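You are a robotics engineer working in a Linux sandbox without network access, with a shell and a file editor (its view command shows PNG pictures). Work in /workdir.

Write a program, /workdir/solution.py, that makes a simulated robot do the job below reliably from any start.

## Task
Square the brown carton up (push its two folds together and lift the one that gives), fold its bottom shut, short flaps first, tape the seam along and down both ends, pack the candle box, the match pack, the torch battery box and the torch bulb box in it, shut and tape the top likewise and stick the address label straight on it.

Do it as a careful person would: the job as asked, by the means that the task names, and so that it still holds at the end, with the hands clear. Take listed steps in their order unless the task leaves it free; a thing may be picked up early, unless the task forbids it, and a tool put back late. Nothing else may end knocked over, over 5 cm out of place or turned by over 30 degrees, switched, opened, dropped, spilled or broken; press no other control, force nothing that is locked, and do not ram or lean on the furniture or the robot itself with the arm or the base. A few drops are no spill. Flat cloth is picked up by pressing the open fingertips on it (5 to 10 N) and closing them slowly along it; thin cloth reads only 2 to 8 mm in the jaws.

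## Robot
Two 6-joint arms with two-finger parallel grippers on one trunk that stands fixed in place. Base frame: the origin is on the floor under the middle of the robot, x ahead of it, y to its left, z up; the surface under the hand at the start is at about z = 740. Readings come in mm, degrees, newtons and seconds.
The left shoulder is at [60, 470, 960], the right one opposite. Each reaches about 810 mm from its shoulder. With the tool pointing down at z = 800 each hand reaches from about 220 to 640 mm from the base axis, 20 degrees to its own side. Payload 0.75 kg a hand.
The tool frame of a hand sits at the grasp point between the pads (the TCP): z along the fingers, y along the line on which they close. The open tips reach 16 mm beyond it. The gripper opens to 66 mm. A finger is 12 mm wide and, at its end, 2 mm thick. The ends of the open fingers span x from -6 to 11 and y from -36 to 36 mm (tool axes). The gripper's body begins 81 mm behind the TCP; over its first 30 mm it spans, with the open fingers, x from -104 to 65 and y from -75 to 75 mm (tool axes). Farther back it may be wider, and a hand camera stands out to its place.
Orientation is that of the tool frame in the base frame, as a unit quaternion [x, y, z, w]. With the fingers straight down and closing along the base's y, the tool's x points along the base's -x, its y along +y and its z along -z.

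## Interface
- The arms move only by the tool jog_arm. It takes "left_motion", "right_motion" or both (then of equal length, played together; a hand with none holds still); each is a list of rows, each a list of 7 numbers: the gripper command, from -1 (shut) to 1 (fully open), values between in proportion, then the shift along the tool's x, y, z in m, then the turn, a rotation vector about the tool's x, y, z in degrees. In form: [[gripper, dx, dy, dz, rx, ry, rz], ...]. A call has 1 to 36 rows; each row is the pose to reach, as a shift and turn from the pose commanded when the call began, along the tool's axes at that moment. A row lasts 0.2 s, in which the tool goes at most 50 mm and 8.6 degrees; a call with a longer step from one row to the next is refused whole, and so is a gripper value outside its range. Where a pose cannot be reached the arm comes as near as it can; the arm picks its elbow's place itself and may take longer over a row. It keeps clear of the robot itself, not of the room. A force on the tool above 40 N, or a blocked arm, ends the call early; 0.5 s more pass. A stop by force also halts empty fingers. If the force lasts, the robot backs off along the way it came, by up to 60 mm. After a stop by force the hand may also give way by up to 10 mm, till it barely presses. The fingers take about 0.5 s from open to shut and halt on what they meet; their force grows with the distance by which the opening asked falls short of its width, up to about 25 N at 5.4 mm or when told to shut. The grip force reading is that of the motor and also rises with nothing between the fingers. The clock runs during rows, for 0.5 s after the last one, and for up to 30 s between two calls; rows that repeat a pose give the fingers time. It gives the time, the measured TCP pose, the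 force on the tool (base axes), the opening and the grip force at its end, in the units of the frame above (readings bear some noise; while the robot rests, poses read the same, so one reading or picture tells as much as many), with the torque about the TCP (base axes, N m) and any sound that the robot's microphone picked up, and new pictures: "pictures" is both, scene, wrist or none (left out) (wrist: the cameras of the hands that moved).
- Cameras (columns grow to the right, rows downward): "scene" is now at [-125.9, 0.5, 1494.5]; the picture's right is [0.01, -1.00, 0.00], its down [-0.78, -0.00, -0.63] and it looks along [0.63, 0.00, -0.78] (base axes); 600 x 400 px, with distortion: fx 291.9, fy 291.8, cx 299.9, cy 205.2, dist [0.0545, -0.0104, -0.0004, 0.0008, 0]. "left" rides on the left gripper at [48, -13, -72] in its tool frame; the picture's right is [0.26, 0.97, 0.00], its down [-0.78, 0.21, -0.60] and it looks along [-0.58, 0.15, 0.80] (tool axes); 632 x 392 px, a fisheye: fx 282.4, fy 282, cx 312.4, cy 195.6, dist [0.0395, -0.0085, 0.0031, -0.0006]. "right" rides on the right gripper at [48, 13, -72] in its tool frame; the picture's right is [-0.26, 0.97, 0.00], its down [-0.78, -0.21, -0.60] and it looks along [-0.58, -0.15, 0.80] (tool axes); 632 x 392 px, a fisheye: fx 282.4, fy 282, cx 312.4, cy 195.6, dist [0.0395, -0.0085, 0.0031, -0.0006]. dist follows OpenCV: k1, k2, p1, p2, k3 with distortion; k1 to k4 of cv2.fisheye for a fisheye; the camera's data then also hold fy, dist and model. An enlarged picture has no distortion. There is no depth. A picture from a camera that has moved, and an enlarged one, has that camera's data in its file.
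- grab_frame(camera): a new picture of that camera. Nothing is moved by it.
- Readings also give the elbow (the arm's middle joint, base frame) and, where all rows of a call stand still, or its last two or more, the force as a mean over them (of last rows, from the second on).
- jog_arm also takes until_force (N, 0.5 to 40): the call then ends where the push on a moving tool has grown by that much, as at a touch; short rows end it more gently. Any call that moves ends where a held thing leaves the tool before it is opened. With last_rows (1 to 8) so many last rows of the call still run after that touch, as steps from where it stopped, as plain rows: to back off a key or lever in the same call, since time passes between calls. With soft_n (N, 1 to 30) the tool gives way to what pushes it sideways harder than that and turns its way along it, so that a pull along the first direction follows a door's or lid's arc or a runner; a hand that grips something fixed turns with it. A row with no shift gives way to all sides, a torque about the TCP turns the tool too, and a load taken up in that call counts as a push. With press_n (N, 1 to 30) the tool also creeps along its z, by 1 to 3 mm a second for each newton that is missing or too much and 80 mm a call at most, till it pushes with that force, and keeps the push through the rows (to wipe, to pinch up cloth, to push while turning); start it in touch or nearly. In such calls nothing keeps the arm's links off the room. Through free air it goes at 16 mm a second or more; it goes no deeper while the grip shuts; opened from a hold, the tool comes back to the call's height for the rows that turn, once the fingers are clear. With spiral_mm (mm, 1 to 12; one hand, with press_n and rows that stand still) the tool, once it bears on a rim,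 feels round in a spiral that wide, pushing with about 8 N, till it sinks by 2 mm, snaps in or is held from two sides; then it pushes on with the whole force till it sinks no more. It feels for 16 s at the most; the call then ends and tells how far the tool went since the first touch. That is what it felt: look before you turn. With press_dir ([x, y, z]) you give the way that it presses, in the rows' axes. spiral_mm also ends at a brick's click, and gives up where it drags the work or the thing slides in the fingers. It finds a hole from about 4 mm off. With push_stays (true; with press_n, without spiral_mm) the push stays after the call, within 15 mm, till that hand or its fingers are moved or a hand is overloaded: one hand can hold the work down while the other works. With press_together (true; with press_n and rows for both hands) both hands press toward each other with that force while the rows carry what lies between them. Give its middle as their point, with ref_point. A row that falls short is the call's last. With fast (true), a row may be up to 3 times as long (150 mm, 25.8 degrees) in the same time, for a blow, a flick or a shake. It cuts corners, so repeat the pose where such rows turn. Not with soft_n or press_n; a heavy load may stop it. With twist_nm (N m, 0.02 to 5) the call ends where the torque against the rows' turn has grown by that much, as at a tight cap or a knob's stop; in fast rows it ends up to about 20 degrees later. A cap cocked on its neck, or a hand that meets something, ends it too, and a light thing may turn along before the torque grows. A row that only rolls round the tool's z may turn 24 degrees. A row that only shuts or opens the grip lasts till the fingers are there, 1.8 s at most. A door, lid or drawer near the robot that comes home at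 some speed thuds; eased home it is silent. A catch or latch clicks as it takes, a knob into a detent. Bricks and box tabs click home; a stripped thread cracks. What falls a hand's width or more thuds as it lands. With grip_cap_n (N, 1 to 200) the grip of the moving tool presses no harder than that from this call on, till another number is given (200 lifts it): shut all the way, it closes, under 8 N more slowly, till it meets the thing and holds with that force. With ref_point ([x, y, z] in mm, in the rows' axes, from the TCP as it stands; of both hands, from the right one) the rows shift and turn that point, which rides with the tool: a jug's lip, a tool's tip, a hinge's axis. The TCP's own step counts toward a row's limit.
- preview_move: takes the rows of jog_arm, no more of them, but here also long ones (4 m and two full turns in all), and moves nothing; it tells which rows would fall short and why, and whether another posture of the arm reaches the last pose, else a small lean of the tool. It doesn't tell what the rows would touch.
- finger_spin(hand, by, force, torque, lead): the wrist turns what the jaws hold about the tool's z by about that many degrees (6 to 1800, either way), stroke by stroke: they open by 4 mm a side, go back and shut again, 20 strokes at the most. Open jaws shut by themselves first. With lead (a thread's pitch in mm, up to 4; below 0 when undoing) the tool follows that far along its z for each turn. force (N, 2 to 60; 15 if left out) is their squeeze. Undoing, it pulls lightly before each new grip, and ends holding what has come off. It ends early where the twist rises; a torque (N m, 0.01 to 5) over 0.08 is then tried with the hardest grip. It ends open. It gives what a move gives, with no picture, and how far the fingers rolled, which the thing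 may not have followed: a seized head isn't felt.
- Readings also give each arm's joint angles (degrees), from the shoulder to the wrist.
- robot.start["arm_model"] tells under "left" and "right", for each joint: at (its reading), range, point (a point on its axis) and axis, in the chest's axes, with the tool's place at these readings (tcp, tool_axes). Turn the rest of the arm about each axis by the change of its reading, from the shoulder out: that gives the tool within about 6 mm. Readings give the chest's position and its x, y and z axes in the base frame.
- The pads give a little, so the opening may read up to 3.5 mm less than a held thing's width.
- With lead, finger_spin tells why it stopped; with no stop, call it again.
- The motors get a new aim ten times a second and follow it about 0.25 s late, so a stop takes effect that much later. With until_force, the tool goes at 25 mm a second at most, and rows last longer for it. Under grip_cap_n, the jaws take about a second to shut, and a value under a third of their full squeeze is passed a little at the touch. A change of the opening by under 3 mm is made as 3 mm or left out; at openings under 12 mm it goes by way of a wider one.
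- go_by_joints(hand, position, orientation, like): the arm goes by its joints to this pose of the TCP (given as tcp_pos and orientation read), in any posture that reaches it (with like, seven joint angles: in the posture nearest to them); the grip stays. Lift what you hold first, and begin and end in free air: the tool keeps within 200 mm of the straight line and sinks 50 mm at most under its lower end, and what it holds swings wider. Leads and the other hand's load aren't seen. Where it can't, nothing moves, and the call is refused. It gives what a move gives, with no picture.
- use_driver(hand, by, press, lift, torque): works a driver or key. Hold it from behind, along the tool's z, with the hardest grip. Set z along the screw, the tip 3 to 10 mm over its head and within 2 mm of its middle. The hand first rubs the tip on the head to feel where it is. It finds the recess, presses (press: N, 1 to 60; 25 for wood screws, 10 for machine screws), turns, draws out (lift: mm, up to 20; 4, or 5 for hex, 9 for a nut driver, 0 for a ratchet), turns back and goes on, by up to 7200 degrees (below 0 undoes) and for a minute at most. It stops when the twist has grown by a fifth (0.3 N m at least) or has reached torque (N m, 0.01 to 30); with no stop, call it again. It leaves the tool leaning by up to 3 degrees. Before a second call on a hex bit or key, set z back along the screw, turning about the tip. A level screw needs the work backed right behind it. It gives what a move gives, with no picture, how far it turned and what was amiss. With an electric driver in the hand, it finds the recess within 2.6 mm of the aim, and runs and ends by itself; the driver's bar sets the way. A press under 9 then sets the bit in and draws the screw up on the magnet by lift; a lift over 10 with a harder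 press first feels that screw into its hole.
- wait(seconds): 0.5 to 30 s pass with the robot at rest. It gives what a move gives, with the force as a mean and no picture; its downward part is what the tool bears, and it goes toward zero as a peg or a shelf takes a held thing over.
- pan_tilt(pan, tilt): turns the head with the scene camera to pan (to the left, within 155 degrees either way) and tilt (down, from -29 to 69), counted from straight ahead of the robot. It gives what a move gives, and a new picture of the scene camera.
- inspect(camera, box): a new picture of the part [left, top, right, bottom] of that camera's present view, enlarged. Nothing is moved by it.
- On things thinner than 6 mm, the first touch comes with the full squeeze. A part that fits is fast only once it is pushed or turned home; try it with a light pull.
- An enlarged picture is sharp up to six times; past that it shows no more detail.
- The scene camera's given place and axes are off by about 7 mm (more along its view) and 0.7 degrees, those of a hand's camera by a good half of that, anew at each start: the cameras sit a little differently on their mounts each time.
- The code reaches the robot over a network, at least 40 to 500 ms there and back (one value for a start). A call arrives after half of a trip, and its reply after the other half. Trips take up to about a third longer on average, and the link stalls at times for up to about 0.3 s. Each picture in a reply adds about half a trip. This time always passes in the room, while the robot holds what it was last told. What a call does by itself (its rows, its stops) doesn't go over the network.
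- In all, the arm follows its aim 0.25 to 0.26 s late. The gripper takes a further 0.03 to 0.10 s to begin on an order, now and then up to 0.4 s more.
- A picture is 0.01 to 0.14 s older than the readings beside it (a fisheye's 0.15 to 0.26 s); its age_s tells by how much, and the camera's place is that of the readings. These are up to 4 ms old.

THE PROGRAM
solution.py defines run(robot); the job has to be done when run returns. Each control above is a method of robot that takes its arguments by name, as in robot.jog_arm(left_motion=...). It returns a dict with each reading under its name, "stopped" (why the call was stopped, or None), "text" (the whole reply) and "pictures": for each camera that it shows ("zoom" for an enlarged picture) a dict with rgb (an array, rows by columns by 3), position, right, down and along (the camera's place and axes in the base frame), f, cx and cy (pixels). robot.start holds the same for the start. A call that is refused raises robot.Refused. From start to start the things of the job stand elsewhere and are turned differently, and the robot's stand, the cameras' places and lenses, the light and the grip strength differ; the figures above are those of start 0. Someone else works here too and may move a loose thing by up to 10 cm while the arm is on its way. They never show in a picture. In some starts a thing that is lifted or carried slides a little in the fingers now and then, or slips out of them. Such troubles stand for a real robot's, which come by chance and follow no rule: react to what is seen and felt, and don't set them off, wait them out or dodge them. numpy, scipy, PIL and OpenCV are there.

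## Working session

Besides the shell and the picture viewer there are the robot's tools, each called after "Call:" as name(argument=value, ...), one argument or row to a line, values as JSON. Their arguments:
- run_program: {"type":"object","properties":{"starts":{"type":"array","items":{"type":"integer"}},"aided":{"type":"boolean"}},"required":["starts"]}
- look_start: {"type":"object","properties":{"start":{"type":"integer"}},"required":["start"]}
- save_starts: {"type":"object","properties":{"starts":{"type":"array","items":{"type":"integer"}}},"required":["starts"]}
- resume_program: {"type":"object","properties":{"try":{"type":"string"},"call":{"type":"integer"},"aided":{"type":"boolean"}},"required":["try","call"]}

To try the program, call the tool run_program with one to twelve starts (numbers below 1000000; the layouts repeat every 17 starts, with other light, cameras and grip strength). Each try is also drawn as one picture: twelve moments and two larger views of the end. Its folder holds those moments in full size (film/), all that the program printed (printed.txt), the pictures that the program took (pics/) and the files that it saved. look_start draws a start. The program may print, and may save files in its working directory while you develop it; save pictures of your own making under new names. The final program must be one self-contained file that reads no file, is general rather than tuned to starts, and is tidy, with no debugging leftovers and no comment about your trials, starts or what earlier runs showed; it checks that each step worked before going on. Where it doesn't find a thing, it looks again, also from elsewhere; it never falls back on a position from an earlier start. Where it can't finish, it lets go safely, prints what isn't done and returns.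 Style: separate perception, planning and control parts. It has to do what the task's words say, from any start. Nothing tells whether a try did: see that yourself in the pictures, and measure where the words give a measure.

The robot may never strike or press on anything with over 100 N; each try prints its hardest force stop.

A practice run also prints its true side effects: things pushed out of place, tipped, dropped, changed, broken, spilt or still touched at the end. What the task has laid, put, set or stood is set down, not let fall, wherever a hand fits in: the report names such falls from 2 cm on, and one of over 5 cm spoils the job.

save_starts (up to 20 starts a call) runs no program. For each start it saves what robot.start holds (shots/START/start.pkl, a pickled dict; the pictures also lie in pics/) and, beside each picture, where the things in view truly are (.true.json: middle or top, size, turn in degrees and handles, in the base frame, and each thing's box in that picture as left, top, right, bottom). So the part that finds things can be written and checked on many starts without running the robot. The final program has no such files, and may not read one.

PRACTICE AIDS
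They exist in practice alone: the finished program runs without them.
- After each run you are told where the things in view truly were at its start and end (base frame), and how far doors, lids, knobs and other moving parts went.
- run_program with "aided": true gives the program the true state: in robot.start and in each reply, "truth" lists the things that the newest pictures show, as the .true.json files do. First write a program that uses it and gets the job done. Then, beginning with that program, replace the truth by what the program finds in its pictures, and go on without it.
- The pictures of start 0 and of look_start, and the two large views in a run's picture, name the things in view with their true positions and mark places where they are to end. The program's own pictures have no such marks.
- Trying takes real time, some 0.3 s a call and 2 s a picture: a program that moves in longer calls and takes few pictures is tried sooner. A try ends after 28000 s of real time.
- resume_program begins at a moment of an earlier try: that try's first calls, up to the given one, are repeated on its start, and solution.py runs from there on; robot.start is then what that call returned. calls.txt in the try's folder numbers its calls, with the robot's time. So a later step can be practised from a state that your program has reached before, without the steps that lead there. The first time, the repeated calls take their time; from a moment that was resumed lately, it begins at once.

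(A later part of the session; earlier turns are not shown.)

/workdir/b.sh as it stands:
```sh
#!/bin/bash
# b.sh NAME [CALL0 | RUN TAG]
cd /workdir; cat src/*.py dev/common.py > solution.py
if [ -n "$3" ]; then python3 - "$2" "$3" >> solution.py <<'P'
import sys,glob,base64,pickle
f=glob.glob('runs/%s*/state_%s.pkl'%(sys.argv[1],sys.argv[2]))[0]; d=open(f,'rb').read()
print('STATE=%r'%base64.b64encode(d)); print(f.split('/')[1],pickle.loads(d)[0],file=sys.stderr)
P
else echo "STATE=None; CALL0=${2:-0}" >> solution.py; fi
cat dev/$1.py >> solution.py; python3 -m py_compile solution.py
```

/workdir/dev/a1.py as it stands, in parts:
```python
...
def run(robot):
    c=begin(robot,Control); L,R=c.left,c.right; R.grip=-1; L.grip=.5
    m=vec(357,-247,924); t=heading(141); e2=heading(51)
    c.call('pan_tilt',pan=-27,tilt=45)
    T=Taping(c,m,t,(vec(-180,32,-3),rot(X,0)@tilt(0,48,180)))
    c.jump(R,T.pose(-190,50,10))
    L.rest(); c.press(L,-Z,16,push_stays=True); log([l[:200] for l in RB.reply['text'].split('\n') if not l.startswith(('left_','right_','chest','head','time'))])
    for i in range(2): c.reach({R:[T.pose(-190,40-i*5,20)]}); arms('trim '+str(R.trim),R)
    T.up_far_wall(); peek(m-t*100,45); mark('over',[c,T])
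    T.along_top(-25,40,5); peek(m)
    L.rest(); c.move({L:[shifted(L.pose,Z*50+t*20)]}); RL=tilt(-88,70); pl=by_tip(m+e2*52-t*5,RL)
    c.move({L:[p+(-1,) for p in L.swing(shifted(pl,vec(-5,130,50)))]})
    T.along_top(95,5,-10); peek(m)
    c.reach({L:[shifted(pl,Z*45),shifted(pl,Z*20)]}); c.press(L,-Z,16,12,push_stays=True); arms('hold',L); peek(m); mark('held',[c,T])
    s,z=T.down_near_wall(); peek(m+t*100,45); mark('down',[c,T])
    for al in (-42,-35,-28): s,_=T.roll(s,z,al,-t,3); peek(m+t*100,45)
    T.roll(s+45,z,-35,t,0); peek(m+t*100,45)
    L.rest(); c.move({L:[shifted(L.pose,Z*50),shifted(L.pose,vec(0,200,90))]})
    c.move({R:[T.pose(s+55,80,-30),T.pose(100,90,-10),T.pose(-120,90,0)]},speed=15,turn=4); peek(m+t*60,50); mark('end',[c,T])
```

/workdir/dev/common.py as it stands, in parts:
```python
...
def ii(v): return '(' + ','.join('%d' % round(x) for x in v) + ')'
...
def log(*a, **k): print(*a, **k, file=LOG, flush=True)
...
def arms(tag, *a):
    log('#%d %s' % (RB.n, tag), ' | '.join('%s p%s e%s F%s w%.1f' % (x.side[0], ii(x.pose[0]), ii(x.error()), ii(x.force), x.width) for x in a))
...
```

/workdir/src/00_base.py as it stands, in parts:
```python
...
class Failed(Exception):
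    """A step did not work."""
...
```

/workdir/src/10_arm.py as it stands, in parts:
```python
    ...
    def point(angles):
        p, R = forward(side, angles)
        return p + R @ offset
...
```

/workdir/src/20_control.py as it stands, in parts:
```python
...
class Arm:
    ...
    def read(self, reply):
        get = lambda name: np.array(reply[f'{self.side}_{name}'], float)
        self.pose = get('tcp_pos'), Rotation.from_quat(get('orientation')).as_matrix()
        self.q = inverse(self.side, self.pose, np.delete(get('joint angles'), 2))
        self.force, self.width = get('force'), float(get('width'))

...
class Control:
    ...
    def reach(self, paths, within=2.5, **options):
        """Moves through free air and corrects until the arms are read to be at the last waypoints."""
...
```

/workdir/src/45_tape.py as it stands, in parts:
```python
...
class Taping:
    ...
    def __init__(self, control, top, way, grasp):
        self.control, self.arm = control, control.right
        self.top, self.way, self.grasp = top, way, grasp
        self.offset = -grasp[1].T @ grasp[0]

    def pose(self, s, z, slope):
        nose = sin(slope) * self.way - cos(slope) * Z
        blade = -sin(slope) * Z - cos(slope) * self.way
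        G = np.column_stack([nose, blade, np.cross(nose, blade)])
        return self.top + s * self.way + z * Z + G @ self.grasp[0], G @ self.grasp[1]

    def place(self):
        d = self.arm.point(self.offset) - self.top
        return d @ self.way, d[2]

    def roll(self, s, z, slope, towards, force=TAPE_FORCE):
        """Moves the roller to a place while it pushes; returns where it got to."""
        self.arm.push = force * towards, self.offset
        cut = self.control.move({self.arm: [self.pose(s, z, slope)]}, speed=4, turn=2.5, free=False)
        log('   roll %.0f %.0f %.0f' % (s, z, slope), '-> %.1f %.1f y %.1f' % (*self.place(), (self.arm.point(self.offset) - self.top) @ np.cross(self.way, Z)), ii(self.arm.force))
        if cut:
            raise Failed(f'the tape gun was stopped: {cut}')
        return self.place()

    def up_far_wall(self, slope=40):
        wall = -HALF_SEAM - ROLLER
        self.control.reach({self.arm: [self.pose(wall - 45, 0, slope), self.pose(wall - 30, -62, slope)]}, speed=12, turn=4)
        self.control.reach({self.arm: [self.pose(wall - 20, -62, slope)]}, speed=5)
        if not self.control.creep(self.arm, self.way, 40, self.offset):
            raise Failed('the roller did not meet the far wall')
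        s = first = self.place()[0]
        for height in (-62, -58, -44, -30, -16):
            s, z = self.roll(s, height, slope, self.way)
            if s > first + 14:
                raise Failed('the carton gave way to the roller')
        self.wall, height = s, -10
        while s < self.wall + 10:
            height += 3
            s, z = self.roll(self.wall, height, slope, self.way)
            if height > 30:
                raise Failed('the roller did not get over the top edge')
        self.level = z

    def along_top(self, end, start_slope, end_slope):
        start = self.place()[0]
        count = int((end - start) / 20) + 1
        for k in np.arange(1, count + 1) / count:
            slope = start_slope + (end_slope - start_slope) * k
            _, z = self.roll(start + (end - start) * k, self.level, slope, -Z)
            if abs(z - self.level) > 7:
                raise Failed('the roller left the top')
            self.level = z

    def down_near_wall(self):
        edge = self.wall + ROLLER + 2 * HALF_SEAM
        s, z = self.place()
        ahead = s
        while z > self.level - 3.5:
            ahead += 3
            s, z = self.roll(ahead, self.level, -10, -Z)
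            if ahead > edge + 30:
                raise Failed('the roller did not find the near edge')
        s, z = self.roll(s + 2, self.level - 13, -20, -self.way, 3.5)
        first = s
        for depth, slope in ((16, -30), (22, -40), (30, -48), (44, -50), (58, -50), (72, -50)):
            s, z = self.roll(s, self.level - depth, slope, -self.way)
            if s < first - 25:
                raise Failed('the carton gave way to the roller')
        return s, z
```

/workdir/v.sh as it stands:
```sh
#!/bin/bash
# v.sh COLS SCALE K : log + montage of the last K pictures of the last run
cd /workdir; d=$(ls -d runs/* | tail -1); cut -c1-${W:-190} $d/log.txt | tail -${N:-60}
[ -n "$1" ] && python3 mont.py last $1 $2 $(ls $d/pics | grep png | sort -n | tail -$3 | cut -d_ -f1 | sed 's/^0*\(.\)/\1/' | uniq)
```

```bash
cd /workdir
python3 - <<'P'
import re
s=open('src/45_tape.py').read()
s=s.replace("""        s = first = self.place()[0]
        for height in (-62, -58, -44, -30, -16):
            s, z = self.roll(s, height, slope, self.way)
            if s > first + 14:
                raise Failed('the carton gave way to the roller')
        self.wall, height = s, -10
        while s < self.wall + 10:
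            height += 3
            s, z = self.roll(self.wall, height, slope, self.way)
""","""        self.wall = self.place()[0]
        for height in (-62, -58, -44, -30, -16):
            s, z = self.roll(self.wall, height, slope, self.way)
            if s > self.wall + 16:
                raise Failed('the carton gave way to the roller')
        pressed, height = s, -10
        while s < pressed + 7:
            height += 3
            s, z = self.roll(self.wall, height, slope, self.way)
""")
s=s.replace("""            s, z = self.roll(s, self.level - depth, slope, -self.way)
""","""            s, z = self.roll(first, self.level - depth, slope, -self.way)
""")
open('src/45_tape.py','w').write(s)
P
./b.sh a1 250; cat ex/lib.py
```

```text
import numpy as np, pickle, json
from scipy.spatial.transform import Rotation as Rot, Slerp
np.set_printoptions(precision=1,suppress=True,linewidth=200)
A=lambda *a: np.array(a,float)
def unit(v):
    v=np.array(v,float); return v/np.linalg.norm(v)
def rot(ax,deg): return Rot.from_rotvec(unit(ax)*np.radians(deg)).as_matrix()
def Rz(d): return rot([0,0,1],d)
def Ry(d): return rot([0,1,0],d)
def Rx(d): return rot([1,0,0],d)
DOWN=np.diag([-1.,1,-1])
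def frame(z,y):
    z=unit(z); y=np.array(y,float); y=unit(y-z*(y@z)); return np.column_stack([np.cross(y,z),y,z])
def ang(R): return np.degrees(np.linalg.norm(Rot.from_matrix(R).as_rotvec()))
def rv(R): return Rot.from_matrix(R).as_rotvec(degrees=True)
def ii(v): return '('+','.join('%d'%round(x) for x in v)+')'
class Bot:
    def __init__(s,robot):
        s.r=robot; s.last=robot.start; s.cmd={}; s.g={}; s.n=0
        for h in ('left','right'):
            s.cmd[h]=s.pose(h); w=s.last[h+'_width']; s.g[h]=1. if w>63 else -1.
    def pose(s,h):
        return np.array(s.last[h+'_tcp_pos'],float),Rot.from_quat(s.last[h+'_orientation']).as_matrix()
    def upd(s,r):
        s.n+=1
        if 'left_tcp_pos' in r or 'right_tcp_pos' in r: s.last={**s.last,**r}
        return r
    def rep(s,tag,hs=('left','right')):
        r=s.last; o='#%d %s t=%.1f'%(s.n,tag,r['time'])
        for h in hs:
            p,R=s.pose(h); c,C=s.cmd[h]
            o+=' | %s p%s dp%s dR%s F%s w%.1f'%(h[0].upper(),ii(p),ii(p-c),ii(rv(R@C.T)),ii(r[h+'_force']),r[h+'_width'])
        if r.get('stopped'): o+=' STOP '+str(r['stopped'])[:130]
        if r.get('sound'): o+='\n   SOUND '+str(r['sound'])
        print(o)
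    def q(s,h): return np.array(s.last[h+'_joint angles'],float)[[0,1,3,4,5,6]]
    def gof(s,h,p,R,flip=False):
        q=ik(h,p,R,flip); return s.goj(h,p,R,[float(x) for x in np.insert(q,2,0)])
    def sync(s,h): s.cmd[h]=s.pose(h)
    def goj(s,h,p,R,like=None):
        kw={'like':like} if like is not None else {}
        r=s.upd(s.r.go_by_joints(hand=h,position=[float(x) for x in p],orientation=[float(x) for x in Rot.from_matrix(R).as_quat()],**kw))
        s.cmd[h]=(np.array(p,float),R); return r
    def path(s,paths,v=30,w=7,hold=0,**kw):
        """paths: hand -> list of (p,R,g) (None keeps); all hands the same count"""
        hs=list(paths); rows={h:[] for h in hs}; cur={h:(*s.cmd[h],s.g[h]) for h in hs}
        for k in range(len(paths[hs[0]])):
            nx={}; n=1
            for h in hs:
                wp=tuple(paths[h][k])+(None,)*3
                nx[h]=tuple(c if x is None else x for c,x in zip(cur[h],wp))
                n=max(n,int(np.ceil(np.linalg.norm(nx[h][0]-cur[h][0])/v-1e-6)),int(np.ceil(ang(cur[h][1].T@nx[h][1])/w-1e-6)))
            for h in hs:
                d=rv(cur[h][1].T@nx[h][1])
                for i in range(1,n+1):
                    rows[h].append((cur[h][0]+(np.array(nx[h][0])-cur[h][0])*i/n,cur[h][1]@Rot.from_rotvec(d*i/n,degrees=True).as_matrix(),nx[h][2]))
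                cur[h]=(np.array(nx[h][0],float),nx[h][1],nx[h][2])
        for h in hs: rows[h]+=[rows[h][-1]]*hold
        for h in hs:
            m,k,q=follow(h,s.q(h),rows[h])
            if m<0: print('WARN margin',h,round(m),k,len(rows[h]),q)
        N=len(rows[hs[0]]); pics=kw.pop('pictures','none')
        for a in range(0,N,36):
            arg={}; start=dict(s.cmd)
            for h in hs:
                p0,R0=s.cmd[h]
                arg[h+'_motion']=[[float(g)]+[float(x) for x in R0.T@(p-p0)/1000]+[float(x) for x in rv(R0.T@R)] for p,R,g in rows[h][a:a+36]]
            r=s.upd(s.r.jog_arm(**arg,pictures=pics if a+36>=N else 'none',**kw))
            for h in hs:
                p,R,g=rows[h][a:a+36][-1]; s.cmd[h]=(p,R); s.g[h]=g
            if 'short' in r['text']: print('SHORT',[l for l in r['text'].split('\n') if 'short' in l])
            if r['stopped'] or 'short' in r['text']:
                for h in hs:
                    if 'on the row' in str(r['stopped']):
                        P=np.array([start[h][0]]+[x[0] for x in rows[h][a:a+36]]); k=min(int(r['stopped'].split('row ')[1].split()[0].strip(':')),len(P)-1)
                        m=s.pose(h)[0]; d=P[k]-P[k-1]; t=(m-P[k-1])@d/max(d@d,1e-9)
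                        s.cmd[h]=(P[k-1]+d*t,rows[h][a+k-1][1])
                    else: s.sync(h)
                break
        return r
    def go(s,h,p=None,R=None,g=None,**kw): return s.path({h:[(p,R,g)]},**kw)
    def by(s,h,d,R=None,g=None,**kw): return s.path({h:[(s.cmd[h][0]+np.array(d,float),R,g)]},**kw)
    def grip(s,h,g,**kw): return s.path({h:[(None,None,g)]},**kw)
    def grab(s,c): return s.upd(s.r.grab_frame(camera=c))
    def zoom(s,c,box): return s.upd(s.r.inspect(camera=c,box=[int(x) for x in box]))
    def zoom_at(s,p,half=60,pic=None):
        c=pic or s.scene; d=np.array(p,float)-c['position']
        u=c['cx']+c['f']*(d@c['right'])/(d@c['along']); v=c['cy']+c['f']*(d@c['down'])/(d@c['along'])
        u=min(max(u,half*1.5),600-half*1.5); v=min(max(v,half),400-half)
        return s.zoom('scene',[u-half*1.5,v-half,u+half*1.5,v+half])
    def head(s,pan,tilt):
        r=s.upd(s.r.pan_tilt(pan=pan,tilt=tilt)); s.scene=r['pictures']['scene']; return r
def truth(r,short=True):
    T={t['name']:t for t in (r.get('truth') or [])}
    o=[]
    for n in sorted(T):
        t=T[n]
        if 'moves' in t:
            w=n.replace('brown carton ','').split()
            if t['now']!=0: o.append('%s=%d'%(''.join(x[0] for x in w),t['now']))
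        elif not short or n=='brown carton' or 'gun' in n: o.append('%s %s y%d t%s'%(n.split()[-1],[int(x) for x in t.get('centre',t.get('top'))],t.get('yaw'),t.get('tilt')))
    print('   TRUTH','; '.join(o)); return T
CAM={'left':(A(48,-13,-72),A(.26,.97,0),A(-.58,.15,.8)),'right':(A(48,13,-72),A(-.26,.97,0),A(-.58,-.15,.8))}
def cam_pose(h,at,look,right):
    """tool pose that puts the hand camera at `at` looking along `look`"""
    o,r,a=CAM[h]; a=unit(a); r=unit(r-a*(r@a)); M=np.column_stack([r,np.cross(a,r),a])
    a2=unit(look); r2=np.array(right,float); r2=unit(r2-a2*(r2@a2)); R=np.column_stack([r2,np.cross(a2,r2),a2])@M.T
    return np.array(at,float)-R@o,R
SH={'left':A(60,470,960),'right':A(60,-470,960)}
LO=A(-175,-104,2,-175,-105,-175); HI=A(175,70,178,175,126,175)
def ik(h,p,R,flip=False):
    U=np.hypot(59.5,300); F=300.; a0=np.arctan2(59.5,300)
    d=np.array(p)-199.7*R[:,2]-SH[h]; q1=np.arctan2(d[1],d[0]); r=np.hypot(d[0],d[1])
    c=(r*r+d[2]**2-U*U-F*F)/(2*U*F)
    if abs(c)>1: return None
    de=np.arccos(c); q2=np.arctan2(r,d[2])-np.arctan2(F*np.sin(de),U+F*np.cos(de))-a0; q4=de+a0
    W=(Rz(np.degrees(q1))@Ry(np.degrees(q2+q4))).T@R
    q6=np.arccos(np.clip(W[2,2],-1,1)); q5=np.arctan2(W[1,2],W[0,2]); q7=np.arctan2(W[2,1],-W[2,0])
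    q=np.degrees([q1,q2,q4,q5,q6,q7])
    if flip: q[3]+=180; q[4]*=-1; q[5]+=180
    q=(q+180)%360-180
    if h=='left': q[[0,3,5]]*=-1
    return q
def margin(h,p,R):
    q=ik(h,p,R)
    return -99 if q is None else min((q-LO).min(),(HI-q).min(),q[2]-22)
def tilt(az,t,roll=0):
    """tool pointing down, leaning so that it points toward azimuth az by t degrees; closing line level for roll 0"""
    return Rz(az)@Ry(-t)@DOWN@Rz(roll)
def tip(p,R,o=(2.5,0,16)): return np.array(p,float)-R@np.array(o,float)
Z=A(0,0,1)
def gunG(trav,phi,n=A(0,0,-1)):
    """gun axes for travel direction trav on a surface with inward normal n, contact angle phi"""
    t=unit(trav); c,s=np.cos(np.radians(phi)),np.sin(np.radians(phi))
    u=c*n+s*t; v=s*n-c*t
    return np.column_stack([u,v,np.cross(u,v)])
GT=36.; GREL=(A(-179,32,-3),tilt(0,GT))
def gun2tool(ro,G): return np.array(ro,float)+G@GREL[0],G@GREL[1]
def pick_gun(b,c,yaw):
    G=Rz(yaw); ro=np.array(c,float)+G@A(141.5,-50.5,0); p,R=gun2tool(ro,G)
    b.path({'right':[(p+Z*150,R,0.5),(p+Z*40,R,0.5)]},hold=2)
    e=b.pose('right')[0]-b.cmd['right'][0]
    b.go('right',p-e,R,v=10,hold=2); b.rep('at',['right'])
    b.grip('right',-1); b.rep('grip',['right'])
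    b.by('right',Z*120,v=10,hold=3); b.rep('lift',['right'])
GREL=(A(-180,32,-3),tilt(0,28,180))
GHOLD=(A(-180,32,-3),tilt(0,53,180))
def gun_hold(ro,G): return np.array(ro,float)+G@GHOLD[0],G@GHOLD[1]
def pdir(b,h,d): return [float(x) for x in b.cmd[h][1].T@unit(d)]
def touch(b,h,d=-Z,f=4,n=10,**kw):
    r=b.by(h,Z*0,hold=n,press_n=f,press_dir=pdir(b,h,d),**kw); b.sync(h); return r

def follow(h,q,rows):
    worst=(999,0,q)
    for k,r in enumerate(rows):
        c=[ik(h,r[0],r[1],f) for f in (False,True)]
        if c[0] is None: return -99,k,None
        c=[q+(x-q+180)%360-180 for x in c]; q=min(c,key=lambda x:abs(x-q).sum())
        m=min((q-LO).min(),(HI-q).min(),q[2]-22)
        if m<worst[0]: worst=(m,k,q)
    return worst
def carton(T):
    """frame of the tube from the true flap pivots: centre, long axis, bottom direction"""
    return {n.replace('brown carton ',''):t for n,t in T.items() if n.startswith('brown carton ')}
def tube(T):
    """middle of the walls, long axis e1, axis toward the bottom flaps, from the true flap pivots"""
    C=carton(T); P=lambda n:A(*C[n]['pivot'])
    for n,t in C.items():
        if 'pivot' in t and 'flap' in n: print('    ',''.join(w[0] for w in n.split()),ii(t['pivot']),t['axis'],t['now'])
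def best(b,h,opts):
    """opts: list of waypoint lists; goes by joints to the start of the one with most margin"""
    sc=[]
    for i,w in enumerate(opts):
        for f in (False,True):
            q=ik(h,*w[0][:2],f)
            if q is not None: sc.append((min(follow(h,q,w)[0],15)-abs(q-b.q(h))[3:].max()/100,i,f))
    m,i,f=max(sc); print('best',h,round(m),i,f); b.gof(h,*opts[i][0][:2],f); return opts[i]
def track(b,paths,lim=16,step=1,rep=None,**kw):
    """follow waypoints, feeding the read error of each piece into the next"""
    hs=list(paths); n=len(paths[hs[0]])
    for a in range(0,n,step):
        off={h:np.clip(b.cmd[h][0]-b.pose(h)[0],-lim,lim) for h in hs}
        r=b.path({h:[(w[0]+off[h],)+tuple(w[1:]) for w in paths[h][a:a+step]] for h in hs},**kw)
        if rep is not None:
            print('   err',[ii(b.pose(h)[0]-paths[h][min(a+step,n)-1][0]) for h in hs],[ii(b.last[h+'_force']) for h in hs],r['stopped'] or '',end=''); rep()
        if r['stopped']: return r
    return r
def arc(hinge,out,th,r,off):
    t=np.radians(th); return hinge+r*(Z*np.cos(t)-out*np.sin(t))+off*(out*np.cos(t)+Z*np.sin(t))
def box(T):
    """middle of the hinge plane of the standing tube and its axes"""
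    t=T['brown carton']; e1=Rz(t['yaw'])[:,0]; e2=Rz(t['yaw'])[:,1]
    return A(*t['centre'][:2],t['centre'][2]+47)+e2*80,t['yaw'],e1,e2
def fk(h,q):
    q=np.array(q,float)
    if h=='left': q[[0,3,5]]*=-1
    U=np.hypot(59.5,300); a0=np.degrees(np.arctan2(59.5,300))
    W=Rz(q[0]); F=W@Ry(q[1]+q[2]); R=F@Rz(q[3])@Ry(q[4])@Rz(q[5])
    return SH[h]+W@Ry(q[1]+a0)@A(0,0,U)+F[:,2]*300+R[:,2]*199.7,R
def jway(b,h,p,R,g=None,flip=False,q0=None,n=12):
    """waypoints along a straight line of the TCP with the wrist joints interpolated"""
    q0=b.q(h) if q0 is None else q0; q1=ik(h,p,R,flip); p0=fk(h,q0)[0]
    return [(p0+(np.array(p)-p0)*k,fk(h,q0+(q1-q0)*k)[1],g) for k in np.linspace(0,1,n+1)[1:]]
```

Call:
resume_program(
  try="041_start7",
  call=250,
  aided=true,
)

```text
start 7: the program ran to its end; ended at 526 s after 31 calls; force stops 0; side effects: gp carton back bottom is still touched; gp carton front bottom is still touched; gp gun is still touched; picture: runs/055_start7/film.png
truly, at the start (base frame, mm): brown carton middle [330.0, -265.0, 742.0], turned -90.0 degrees; candle box middle [289.0, 45.0, 758.0], turned -2.0 degrees; brown carton inside top [285.0, -265.0, 823.0], turned -90.0 degrees; match pack middle [525.0, -58.0, 755.0], turned 92.0 degrees; torch battery box middle [397.0, 58.0, 755.0], turned -83.0 degrees; torch bulb box middle [463.0, 220.0, 757.0], turned -5.0 degrees; address label middle [541.0, 89.0, 815.0], turned -95.0 degrees; brown carton left wall middle [330.0, -230.0, 748.0], turned to 2.0 degrees (shut 90.0, open 0.0); brown carton left top flap middle [417.0, -231.0, 748.0], turned to 0.0 degrees (shut 90.0, open 0.0); brown carton left bottom flap middle [243.0, -230.0, 748.0], turned to 0.0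 degrees (shut 90.0, open 0.0); brown carton front top flap middle [421.0, -266.0, 742.0], turned to 0.0 degrees (shut 90.0, open 0.0); brown carton front bottom flap middle [238.0, -265.0, 742.0], turned to 0.0 degrees (shut 90.0, open 0.0); label feeder middle [566.0, 87.0, 777.0], turned -95.0 degrees; brown carton back wall middle [328.0, -425.0, 751.0], turned to 178.0 degrees (shut 90.0, open 0.0); brown carton back top flap middle [420.0, -426.0, 751.0], turned to 0.0 degrees (shut 90.0, open 0.0); brown carton back bottom flap middle [237.0, -425.0, 751.0], turned to 0.0 degrees (shut 90.0, open 0.0)
truly, at the end (base frame, mm): brown carton middle [305.0, -311.0, 871.0], turned -39.0 degrees; candle box middle [287.0, 50.0, 758.0], turned -1.0 degrees; brown carton inside top [356.0, -248.0, 916.0], turned -39.0 degrees; match pack middle [525.0, -58.0, 755.0], turned 92.0 degrees; torch battery box middle [397.0, 58.0, 755.0], turned -83.0 degrees; torch bulb box middle [463.0, 220.0, 757.0], turned -5.0 degrees; address label middle [541.0, 89.0, 815.0], turned -95.0 degrees; brown carton left bottom flap middle [296.0, -196.0, 918.0], turned to 90.0 degrees (shut 90.0, open 0.0); red tape gun middle [528.0, -407.0, 1024.0], turned 143.0 degrees; brown carton left wall middle [263.0, -172.0, 871.0], turned to 92.2 degrees (shut 90.0, open 0.0); brown carton back bottom flap middle [378.0, -212.0, 922.0], turned to 90.3 degrees (shut 90.0, open 0.0); brown carton front bottom flap middle [331.0, -280.0, 922.0], turned to 90.3 degrees (shut 90.0, open 0.0); brown carton back wall middle [403.0, -180.0, 871.0], turned to 87.8 degrees (shut 90.0, open 0.0); brown carton left top flap middle [264.0, -172.0, 784.0], turned to 0.7 degrees (shut 90.0, open 0.0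); brown carton right bottom flap middle [412.0, -295.0, 918.0], turned to 90.0 degrees (shut 90.0, open 0.0); brown carton front top flap middle [306.0, -310.0, 780.0], turned to 1.4 degrees (shut 90.0, open 0.0)
truly, parts that move: brown carton left wall turns from 90 (shut) to 0 (open) degrees: 2 at the start, 2 to 92.3 on the way, 92.2 at the end; brown carton left top flap turns from 90 (shut) to 0 (open) degrees: 0 at the start, 0 to 0.7 on the way, 0.7 at the end; brown carton left bottom flap turns from 90 (shut) to 0 (open) degrees: 0 at the start, 0 to 90 on the way, 90 at the end; brown carton front top flap turns from 90 (shut) to 0 (open) degrees: 0 at the start, 0 to 1.4 on the way, 1.4 at the end; brown carton front bottom flap turns from 90 (shut) to 0 (open) degrees: 0 at the start, 0 to 90.3 on the way, 90.3 at the end; brown carton back wall turns from 90 (shut) to 0 (open) degrees: 178 at the start, 87.7 to 178 on the way, 87.8 at the end; brown carton back top flap turns from 90 (shut) to 0 (open) degrees: 0 at the start, -1.4 to 0 on the way, -0.9 at the end; brown carton back bottom flap turns from 90 (shut) to 0 (open) degrees: 0 at the start, 0 to 90.3 on the way, 90.3 at the end
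```

```bash
cd /workdir; ./v.sh 3 0.6 3
```

```text
["left joints allow a turn about the tool's z of: [200.0, -140.0]", 'stops so far: 2, the hardest at 42 N']
#257 trim [ 0.2 -1.2  0.6  0.8 -0.4 -0. ] r p(578,-422,1122) e(0,0,0) F(21,-3,2) w21.8
#258 trim [ 0.1 -0.9  0.2  0.8 -0.2  0. ] r p(577,-421,1117) e(-1,1,0) F(21,-3,2) w21.8
   roll -131 -62 40 -> -124.9 -54.6 y 1.0 (-10,0,-4)
   roll -131 -58 40 -> -123.6 -53.3 y 1.0 (13,-5,-9)
   roll -131 -44 40 -> -122.6 -37.4 y 2.5 (6,-3,-10)
   roll -131 -30 40 -> -122.4 -24.0 y 3.0 (6,-3,-10)
   roll -131 -16 40 -> -121.8 -8.9 y 2.9 (5,-2,-9)
   roll -131 -7 40 -> -121.3 -0.2 y 3.0 (5,-2,-10)
   roll -131 -4 40 -> -121.1 2.8 y 3.2 (6,-2,-10)
   roll -131 -1 40 -> -121.3 6.1 y 3.5 (7,-3,-10)
   roll -131 2 40 -> -120.8 10.4 y 3.4 (5,-2,-10)
   roll -131 5 40 -> -116.4 17.9 y 5.2 (6,-2,-8)
   roll -131 8 40 -> -113.9 22.0 y 5.6 (2,-1,-8)
   [] bbf=90; bw=87; carton (305,-311,871) y-39 t90; fbf=90; ftf=1; lbf=90; ltf=0; lw=92; gun (552,-396,1015) y139 t92; rbf=90
== over @280
   roll -96 22 33 -> -122.7 0.4 y -20.4 (19,-6,-1)
Traceback (most recent call last):
  File "solution.py", line 464, in run
    try: f(robot)
         ~^^^^^^^
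  File "solution.py", line 479, in run
    T.along_top(-25,40,5); peek(m)
    ~~~~~~~~~~~^^^^^^^^^^
  File "solution.py", line 381, in along_top
    raise Failed('the roller left the top')
<run_path>.Failed: the roller left the top

runs/055_start7 (1080, 240) 3
```

```bash
cd /workdir; python3 - <<'P'
s=open('src/45_tape.py').read()
s=s.replace("""        self.level = z

    def along_top""","""        self.arm.goal = self.pose(s, z, slope)
        self.level = self.roll(s + 8, z - 2, slope, -Z, 2.5)[1]
        self.level = self.roll(s + 14, self.level, slope, -Z)[1]

    def along_top""")
open('src/45_tape.py','w').write(s)
P
./b.sh a1 250
```

```text
(no output)
```

Call:
resume_program(
  try="041_start7",
  call=250,
  aided=true,
)

```text
start 7: the program ran to its end; ended at 527 s after 32 calls; force stops 0; side effects: gp carton back bottom is still touched; gp carton front bottom is still touched; gp gun is still touched; picture: runs/056_start7/film.png
truly, at the start (base frame, mm): brown carton middle [330.0, -265.0, 742.0], turned -90.0 degrees; candle box middle [289.0, 45.0, 758.0], turned -2.0 degrees; brown carton inside top [285.0, -265.0, 823.0], turned -90.0 degrees; match pack middle [525.0, -58.0, 755.0], turned 92.0 degrees; torch battery box middle [397.0, 58.0, 755.0], turned -83.0 degrees; torch bulb box middle [463.0, 220.0, 757.0], turned -5.0 degrees; address label middle [541.0, 89.0, 815.0], turned -95.0 degrees; brown carton left wall middle [330.0, -230.0, 748.0], turned to 2.0 degrees (shut 90.0, open 0.0); brown carton left top flap middle [417.0, -231.0, 748.0], turned to 0.0 degrees (shut 90.0, open 0.0); brown carton left bottom flap middle [243.0, -230.0, 748.0], turned to 0.0 degrees (shut 90.0, open 0.0);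 brown carton front top flap middle [421.0, -266.0, 742.0], turned to 0.0 degrees (shut 90.0, open 0.0); brown carton front bottom flap middle [238.0, -265.0, 742.0], turned to 0.0 degrees (shut 90.0, open 0.0); label feeder middle [566.0, 87.0, 777.0], turned -95.0 degrees; brown carton back wall middle [328.0, -425.0, 751.0], turned to 178.0 degrees (shut 90.0, open 0.0); brown carton back top flap middle [420.0, -426.0, 751.0], turned to 0.0 degrees (shut 90.0, open 0.0); brown carton back bottom flap middle [237.0, -425.0, 751.0], turned to 0.0 degrees (shut 90.0, open 0.0)
truly, at the end (base frame, mm): brown carton middle [304.0, -311.0, 871.0], turned -39.0 degrees; candle box middle [287.0, 50.0, 758.0], turned -1.0 degrees; brown carton inside top [356.0, -248.0, 916.0], turned -39.0 degrees; match pack middle [525.0, -58.0, 755.0], turned 92.0 degrees; torch battery box middle [397.0, 58.0, 755.0], turned -83.0 degrees; torch bulb box middle [463.0, 220.0, 757.0], turned -5.0 degrees; address label middle [541.0, 89.0, 815.0], turned -95.0 degrees; brown carton left bottom flap middle [296.0, -196.0, 918.0], turned to 90.0 degrees (shut 90.0, open 0.0); red tape gun middle [510.0, -388.0, 1018.0], turned 142.0 degrees; brown carton left wall middle [263.0, -172.0, 871.0], turned to 92.2 degrees (shut 90.0, open 0.0); brown carton back bottom flap middle [377.0, -212.0, 922.0], turned to 90.3 degrees (shut 90.0, open 0.0); brown carton front bottom flap middle [330.0, -280.0, 922.0], turned to 90.3 degrees (shut 90.0, open 0.0); brown carton back wall middle [403.0, -180.0, 871.0], turned to 87.8 degrees (shut 90.0, open 0.0); brown carton left top flap middle [264.0, -172.0, 784.0], turned to 0.7 degrees (shut 90.0, open 0.0); brown carton right bottom flap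 middle [412.0, -295.0, 918.0], turned to 90.0 degrees (shut 90.0, open 0.0); brown carton front top flap middle [305.0, -310.0, 780.0], turned to 1.5 degrees (shut 90.0, open 0.0)
truly, parts that move: brown carton left wall turns from 90 (shut) to 0 (open) degrees: 2 at the start, 2 to 92.3 on the way, 92.2 at the end; brown carton left top flap turns from 90 (shut) to 0 (open) degrees: 0 at the start, 0 to 0.7 on the way, 0.7 at the end; brown carton left bottom flap turns from 90 (shut) to 0 (open) degrees: 0 at the start, 0 to 90 on the way, 90 at the end; brown carton front top flap turns from 90 (shut) to 0 (open) degrees: 0 at the start, 0 to 1.5 on the way, 1.5 at the end; brown carton front bottom flap turns from 90 (shut) to 0 (open) degrees: 0 at the start, 0 to 90.3 on the way, 90.3 at the end; brown carton back wall turns from 90 (shut) to 0 (open) degrees: 178 at the start, 87.7 to 178 on the way, 87.8 at the end; brown carton back top flap turns from 90 (shut) to 0 (open) degrees: 0 at the start, -1.4 to 0 on the way, -0.9 at the end; brown carton back bottom flap turns from 90 (shut) to 0 (open) degrees: 0 at the start, 0 to 90.3 on the way, 90.3 at the end
```

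```bash
cd /workdir; N=50 ./v.sh 3 0.6 9
```

```text
["left joints allow a turn about the tool's z of: [200.0, -140.0]", 'stops so far: 2, the hardest at 42 N']
#255 trim [ 0.2 -0.6  0.1  0.6 -0.3  0. ] r p(579,-423,1121) e(1,-1,-2) F(0,0,-8) w21.8
#257 trim [ 0.2 -1.2  0.3  0.5 -0.3 -0. ] r p(579,-422,1115) e(1,0,-2) F(17,-4,0) w21.8
   roll -131 -62 40 -> -125.7 -54.8 y -0.5 (-10,1,-6)
   roll -131 -58 40 -> -125.0 -53.1 y -0.2 (8,-4,-8)
   roll -131 -44 40 -> -123.0 -38.9 y 0.1 (6,-4,-11)
   roll -131 -30 40 -> -122.7 -24.6 y 0.6 (7,-2,-10)
   roll -131 -16 40 -> -122.3 -9.8 y 1.3 (6,-3,-10)
   roll -131 -7 40 -> -121.1 1.2 y 0.2 (5,-3,-10)
   roll -131 -4 40 -> -120.5 3.3 y 0.1 (7,-3,-10)
   roll -131 -1 40 -> -120.7 6.1 y 0.8 (6,-3,-10)
   roll -131 2 40 -> -120.7 10.6 y 1.4 (12,-4,-7)
   roll -131 5 40 -> -116.3 17.6 y 2.9 (8,-3,-7)
   roll -131 8 40 -> -114.6 20.5 y 3.4 (4,-1,-8)
   roll -107 19 40 -> -108.1 15.4 y -6.2 (17,-3,0)
   roll -101 15 40 -> -106.7 7.7 y -12.3 (16,-4,3)
   [] bbf=90; bw=87; carton (304,-311,871) y-39 t90; fbf=90; ftf=1; lbf=90; ltf=0; lw=92; gun (528,-401,1009) y141 t89; rbf=90
== over @281
   roll -90 8 33 -> -97.0 -0.1 y -15.0 (14,-2,4)
Traceback (most recent call last):
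  File "solution.py", line 466, in run
    try: f(robot)
         ~^^^^^^^
  File "solution.py", line 481, in run
    T.along_top(-25,40,5); peek(m)
    ~~~~~~~~~~~^^^^^^^^^^
  File "solution.py", line 383, in along_top
    raise Failed('the roller left the top')
<run_path>.Failed: the roller left the top

runs/056_start7 (1080, 240) 3
```

```bash
cd /workdir; python3 - <<'P'
s=open('src/45_tape.py').read()
s=s.replace("""        self.offset = -grasp[1].T @ grasp[0]
""","""        self.offset = -grasp[1].T @ grasp[0]
        self.across, self.aside = np.cross(way, Z), 0.
""")
s=s.replace("self.top + s * self.way + z * Z + G","self.top + s * self.way + z * Z + self.aside * self.across + G")
s=s.replace("""        if cut:
            raise Failed(f'the tape gun was stopped: {cut}')
""","""        if cut:
            raise Failed(f'the tape gun was stopped: {cut}')
        self.aside -= .5 * (self.arm.point(self.offset) - self.top) @ self.across
""")
s=s.replace("ii(self.arm.force))","ii(self.arm.force), 'w %.1f' % self.arm.width)")
s=s.replace("""        self.level = self.roll(s + 8, z - 2, slope, -Z, 2.5)[1]
        self.level = self.roll(s + 14, self.level, slope, -Z)[1]
""","""        self.level = self.roll(s + 5, z - 3, slope, -Z, 2)[1]
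        for slope, force in ((30, 3), (18, 4), (6, 5)):
            self.level = self.roll(s + 7, self.level, slope, -Z, force)[1]
""")
s=s.replace("abs(z - self.level) > 7","abs(z - self.level) > 12")
open('src/45_tape.py','w').write(s)
s=open('dev/a1.py').read()
s=s.replace("T.along_top(-25,40,5)","T.along_top(-25,6,0)").replace("T.along_top(95,5,-10)","T.along_top(95,0,-10)").replace("; log([l[:200] for l in RB.reply['text'].split('\\n') if not l.startswith(('left_','right_','chest','head','time'))])","")
s=s.replace("    for i in range(2): c.reach({R:[T.pose(-190,40-i*5,20)]}); arms('trim '+str(R.trim),R)\n","")
open('dev/a1.py','w').write(s)
P
./b.sh a1 250
```

```text
(no output)
```

Call:
resume_program(
  try="041_start7",
  call=250,
  aided=true,
)

```text
start 7: the program ran to its end; ended at 585 s after 62 calls; force stops 0; side effects: gp carton back bottom is still touched; gp gun is still touched; picture: runs/057_start7/film.png
truly, at the start (base frame, mm): brown carton middle [330.0, -265.0, 742.0], turned -90.0 degrees; candle box middle [289.0, 45.0, 758.0], turned -2.0 degrees; brown carton inside top [285.0, -265.0, 823.0], turned -90.0 degrees; match pack middle [525.0, -58.0, 755.0], turned 92.0 degrees; torch battery box middle [397.0, 58.0, 755.0], turned -83.0 degrees; torch bulb box middle [463.0, 220.0, 757.0], turned -5.0 degrees; address label middle [541.0, 89.0, 815.0], turned -95.0 degrees; brown carton left wall middle [330.0, -230.0, 748.0], turned to 2.0 degrees (shut 90.0, open 0.0); brown carton left top flap middle [417.0, -231.0, 748.0], turned to 0.0 degrees (shut 90.0, open 0.0); brown carton left bottom flap middle [243.0, -230.0, 748.0], turned to 0.0 degrees (shut 90.0, open 0.0); brown carton front top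 flap middle [421.0, -266.0, 742.0], turned to 0.0 degrees (shut 90.0, open 0.0); brown carton front bottom flap middle [238.0, -265.0, 742.0], turned to 0.0 degrees (shut 90.0, open 0.0); label feeder middle [566.0, 87.0, 777.0], turned -95.0 degrees; brown carton back wall middle [328.0, -425.0, 751.0], turned to 178.0 degrees (shut 90.0, open 0.0); brown carton back top flap middle [420.0, -426.0, 751.0], turned to 0.0 degrees (shut 90.0, open 0.0); brown carton back bottom flap middle [237.0, -425.0, 751.0], turned to 0.0 degrees (shut 90.0, open 0.0)
truly, at the end (base frame, mm): brown carton middle [306.0, -310.0, 871.0], turned -39.0 degrees; candle box middle [287.0, 50.0, 758.0], turned -1.0 degrees; brown carton inside top [357.0, -247.0, 916.0], turned -39.0 degrees; match pack middle [525.0, -58.0, 755.0], turned 92.0 degrees; torch battery box middle [397.0, 58.0, 755.0], turned -83.0 degrees; torch bulb box middle [463.0, 220.0, 757.0], turned -5.0 degrees; address label middle [541.0, 89.0, 815.0], turned -95.0 degrees; brown carton back bottom flap middle [378.0, -211.0, 922.0], turned to 90.3 degrees (shut 90.0, open 0.0); red tape gun middle [270.0, -174.0, 1081.0], turned -42.0 degrees; brown carton back wall middle [404.0, -179.0, 871.0], turned to 87.8 degrees (shut 90.0, open 0.0); brown carton left bottom flap middle [297.0, -196.0, 918.0], turned to 90.0 degrees (shut 90.0, open 0.0); brown carton front bottom flap middle [332.0, -279.0, 922.0], turned to 90.3 degrees (shut 90.0, open 0.0); brown carton left wall middle [264.0, -171.0, 871.0], turned to 92.2 degrees (shut 90.0, open 0.0); brown carton right wall middle [446.0, -318.0, 871.0], turned to 92.2 degrees (shut 90.0, open 0.0); brown carton back top flap middle [404.0, -179.0, 780.0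], turned to -0.0 degrees (shut 90.0, open 0.0); brown carton left top flap middle [265.0, -171.0, 784.0], turned to 0.7 degrees (shut 90.0, open 0.0)
truly, parts that move: brown carton left wall turns from 90 (shut) to 0 (open) degrees: 2 at the start, 2 to 92.3 on the way, 92.2 at the end; brown carton left top flap turns from 90 (shut) to 0 (open) degrees: 0 at the start, 0 to 0.7 on the way, 0.7 at the end; brown carton left bottom flap turns from 90 (shut) to 0 (open) degrees: 0 at the start, 0 to 90 on the way, 90 at the end; brown carton front top flap turns from 90 (shut) to 0 (open) degrees: 0 at the start, 0 to 0.3 on the way, 0.3 at the end; brown carton front bottom flap turns from 90 (shut) to 0 (open) degrees: 0 at the start, 0 to 90.3 on the way, 90.3 at the end; brown carton back wall turns from 90 (shut) to 0 (open) degrees: 178 at the start, 87.7 to 178 on the way, 87.8 at the end; brown carton back top flap turns from 90 (shut) to 0 (open) degrees: 0 at the start, -1.4 to 0.2 on the way, -0 at the end; brown carton back bottom flap turns from 90 (shut) to 0 (open) degrees: 0 at the start, 0 to 90.3 on the way, 90.3 at the end
```

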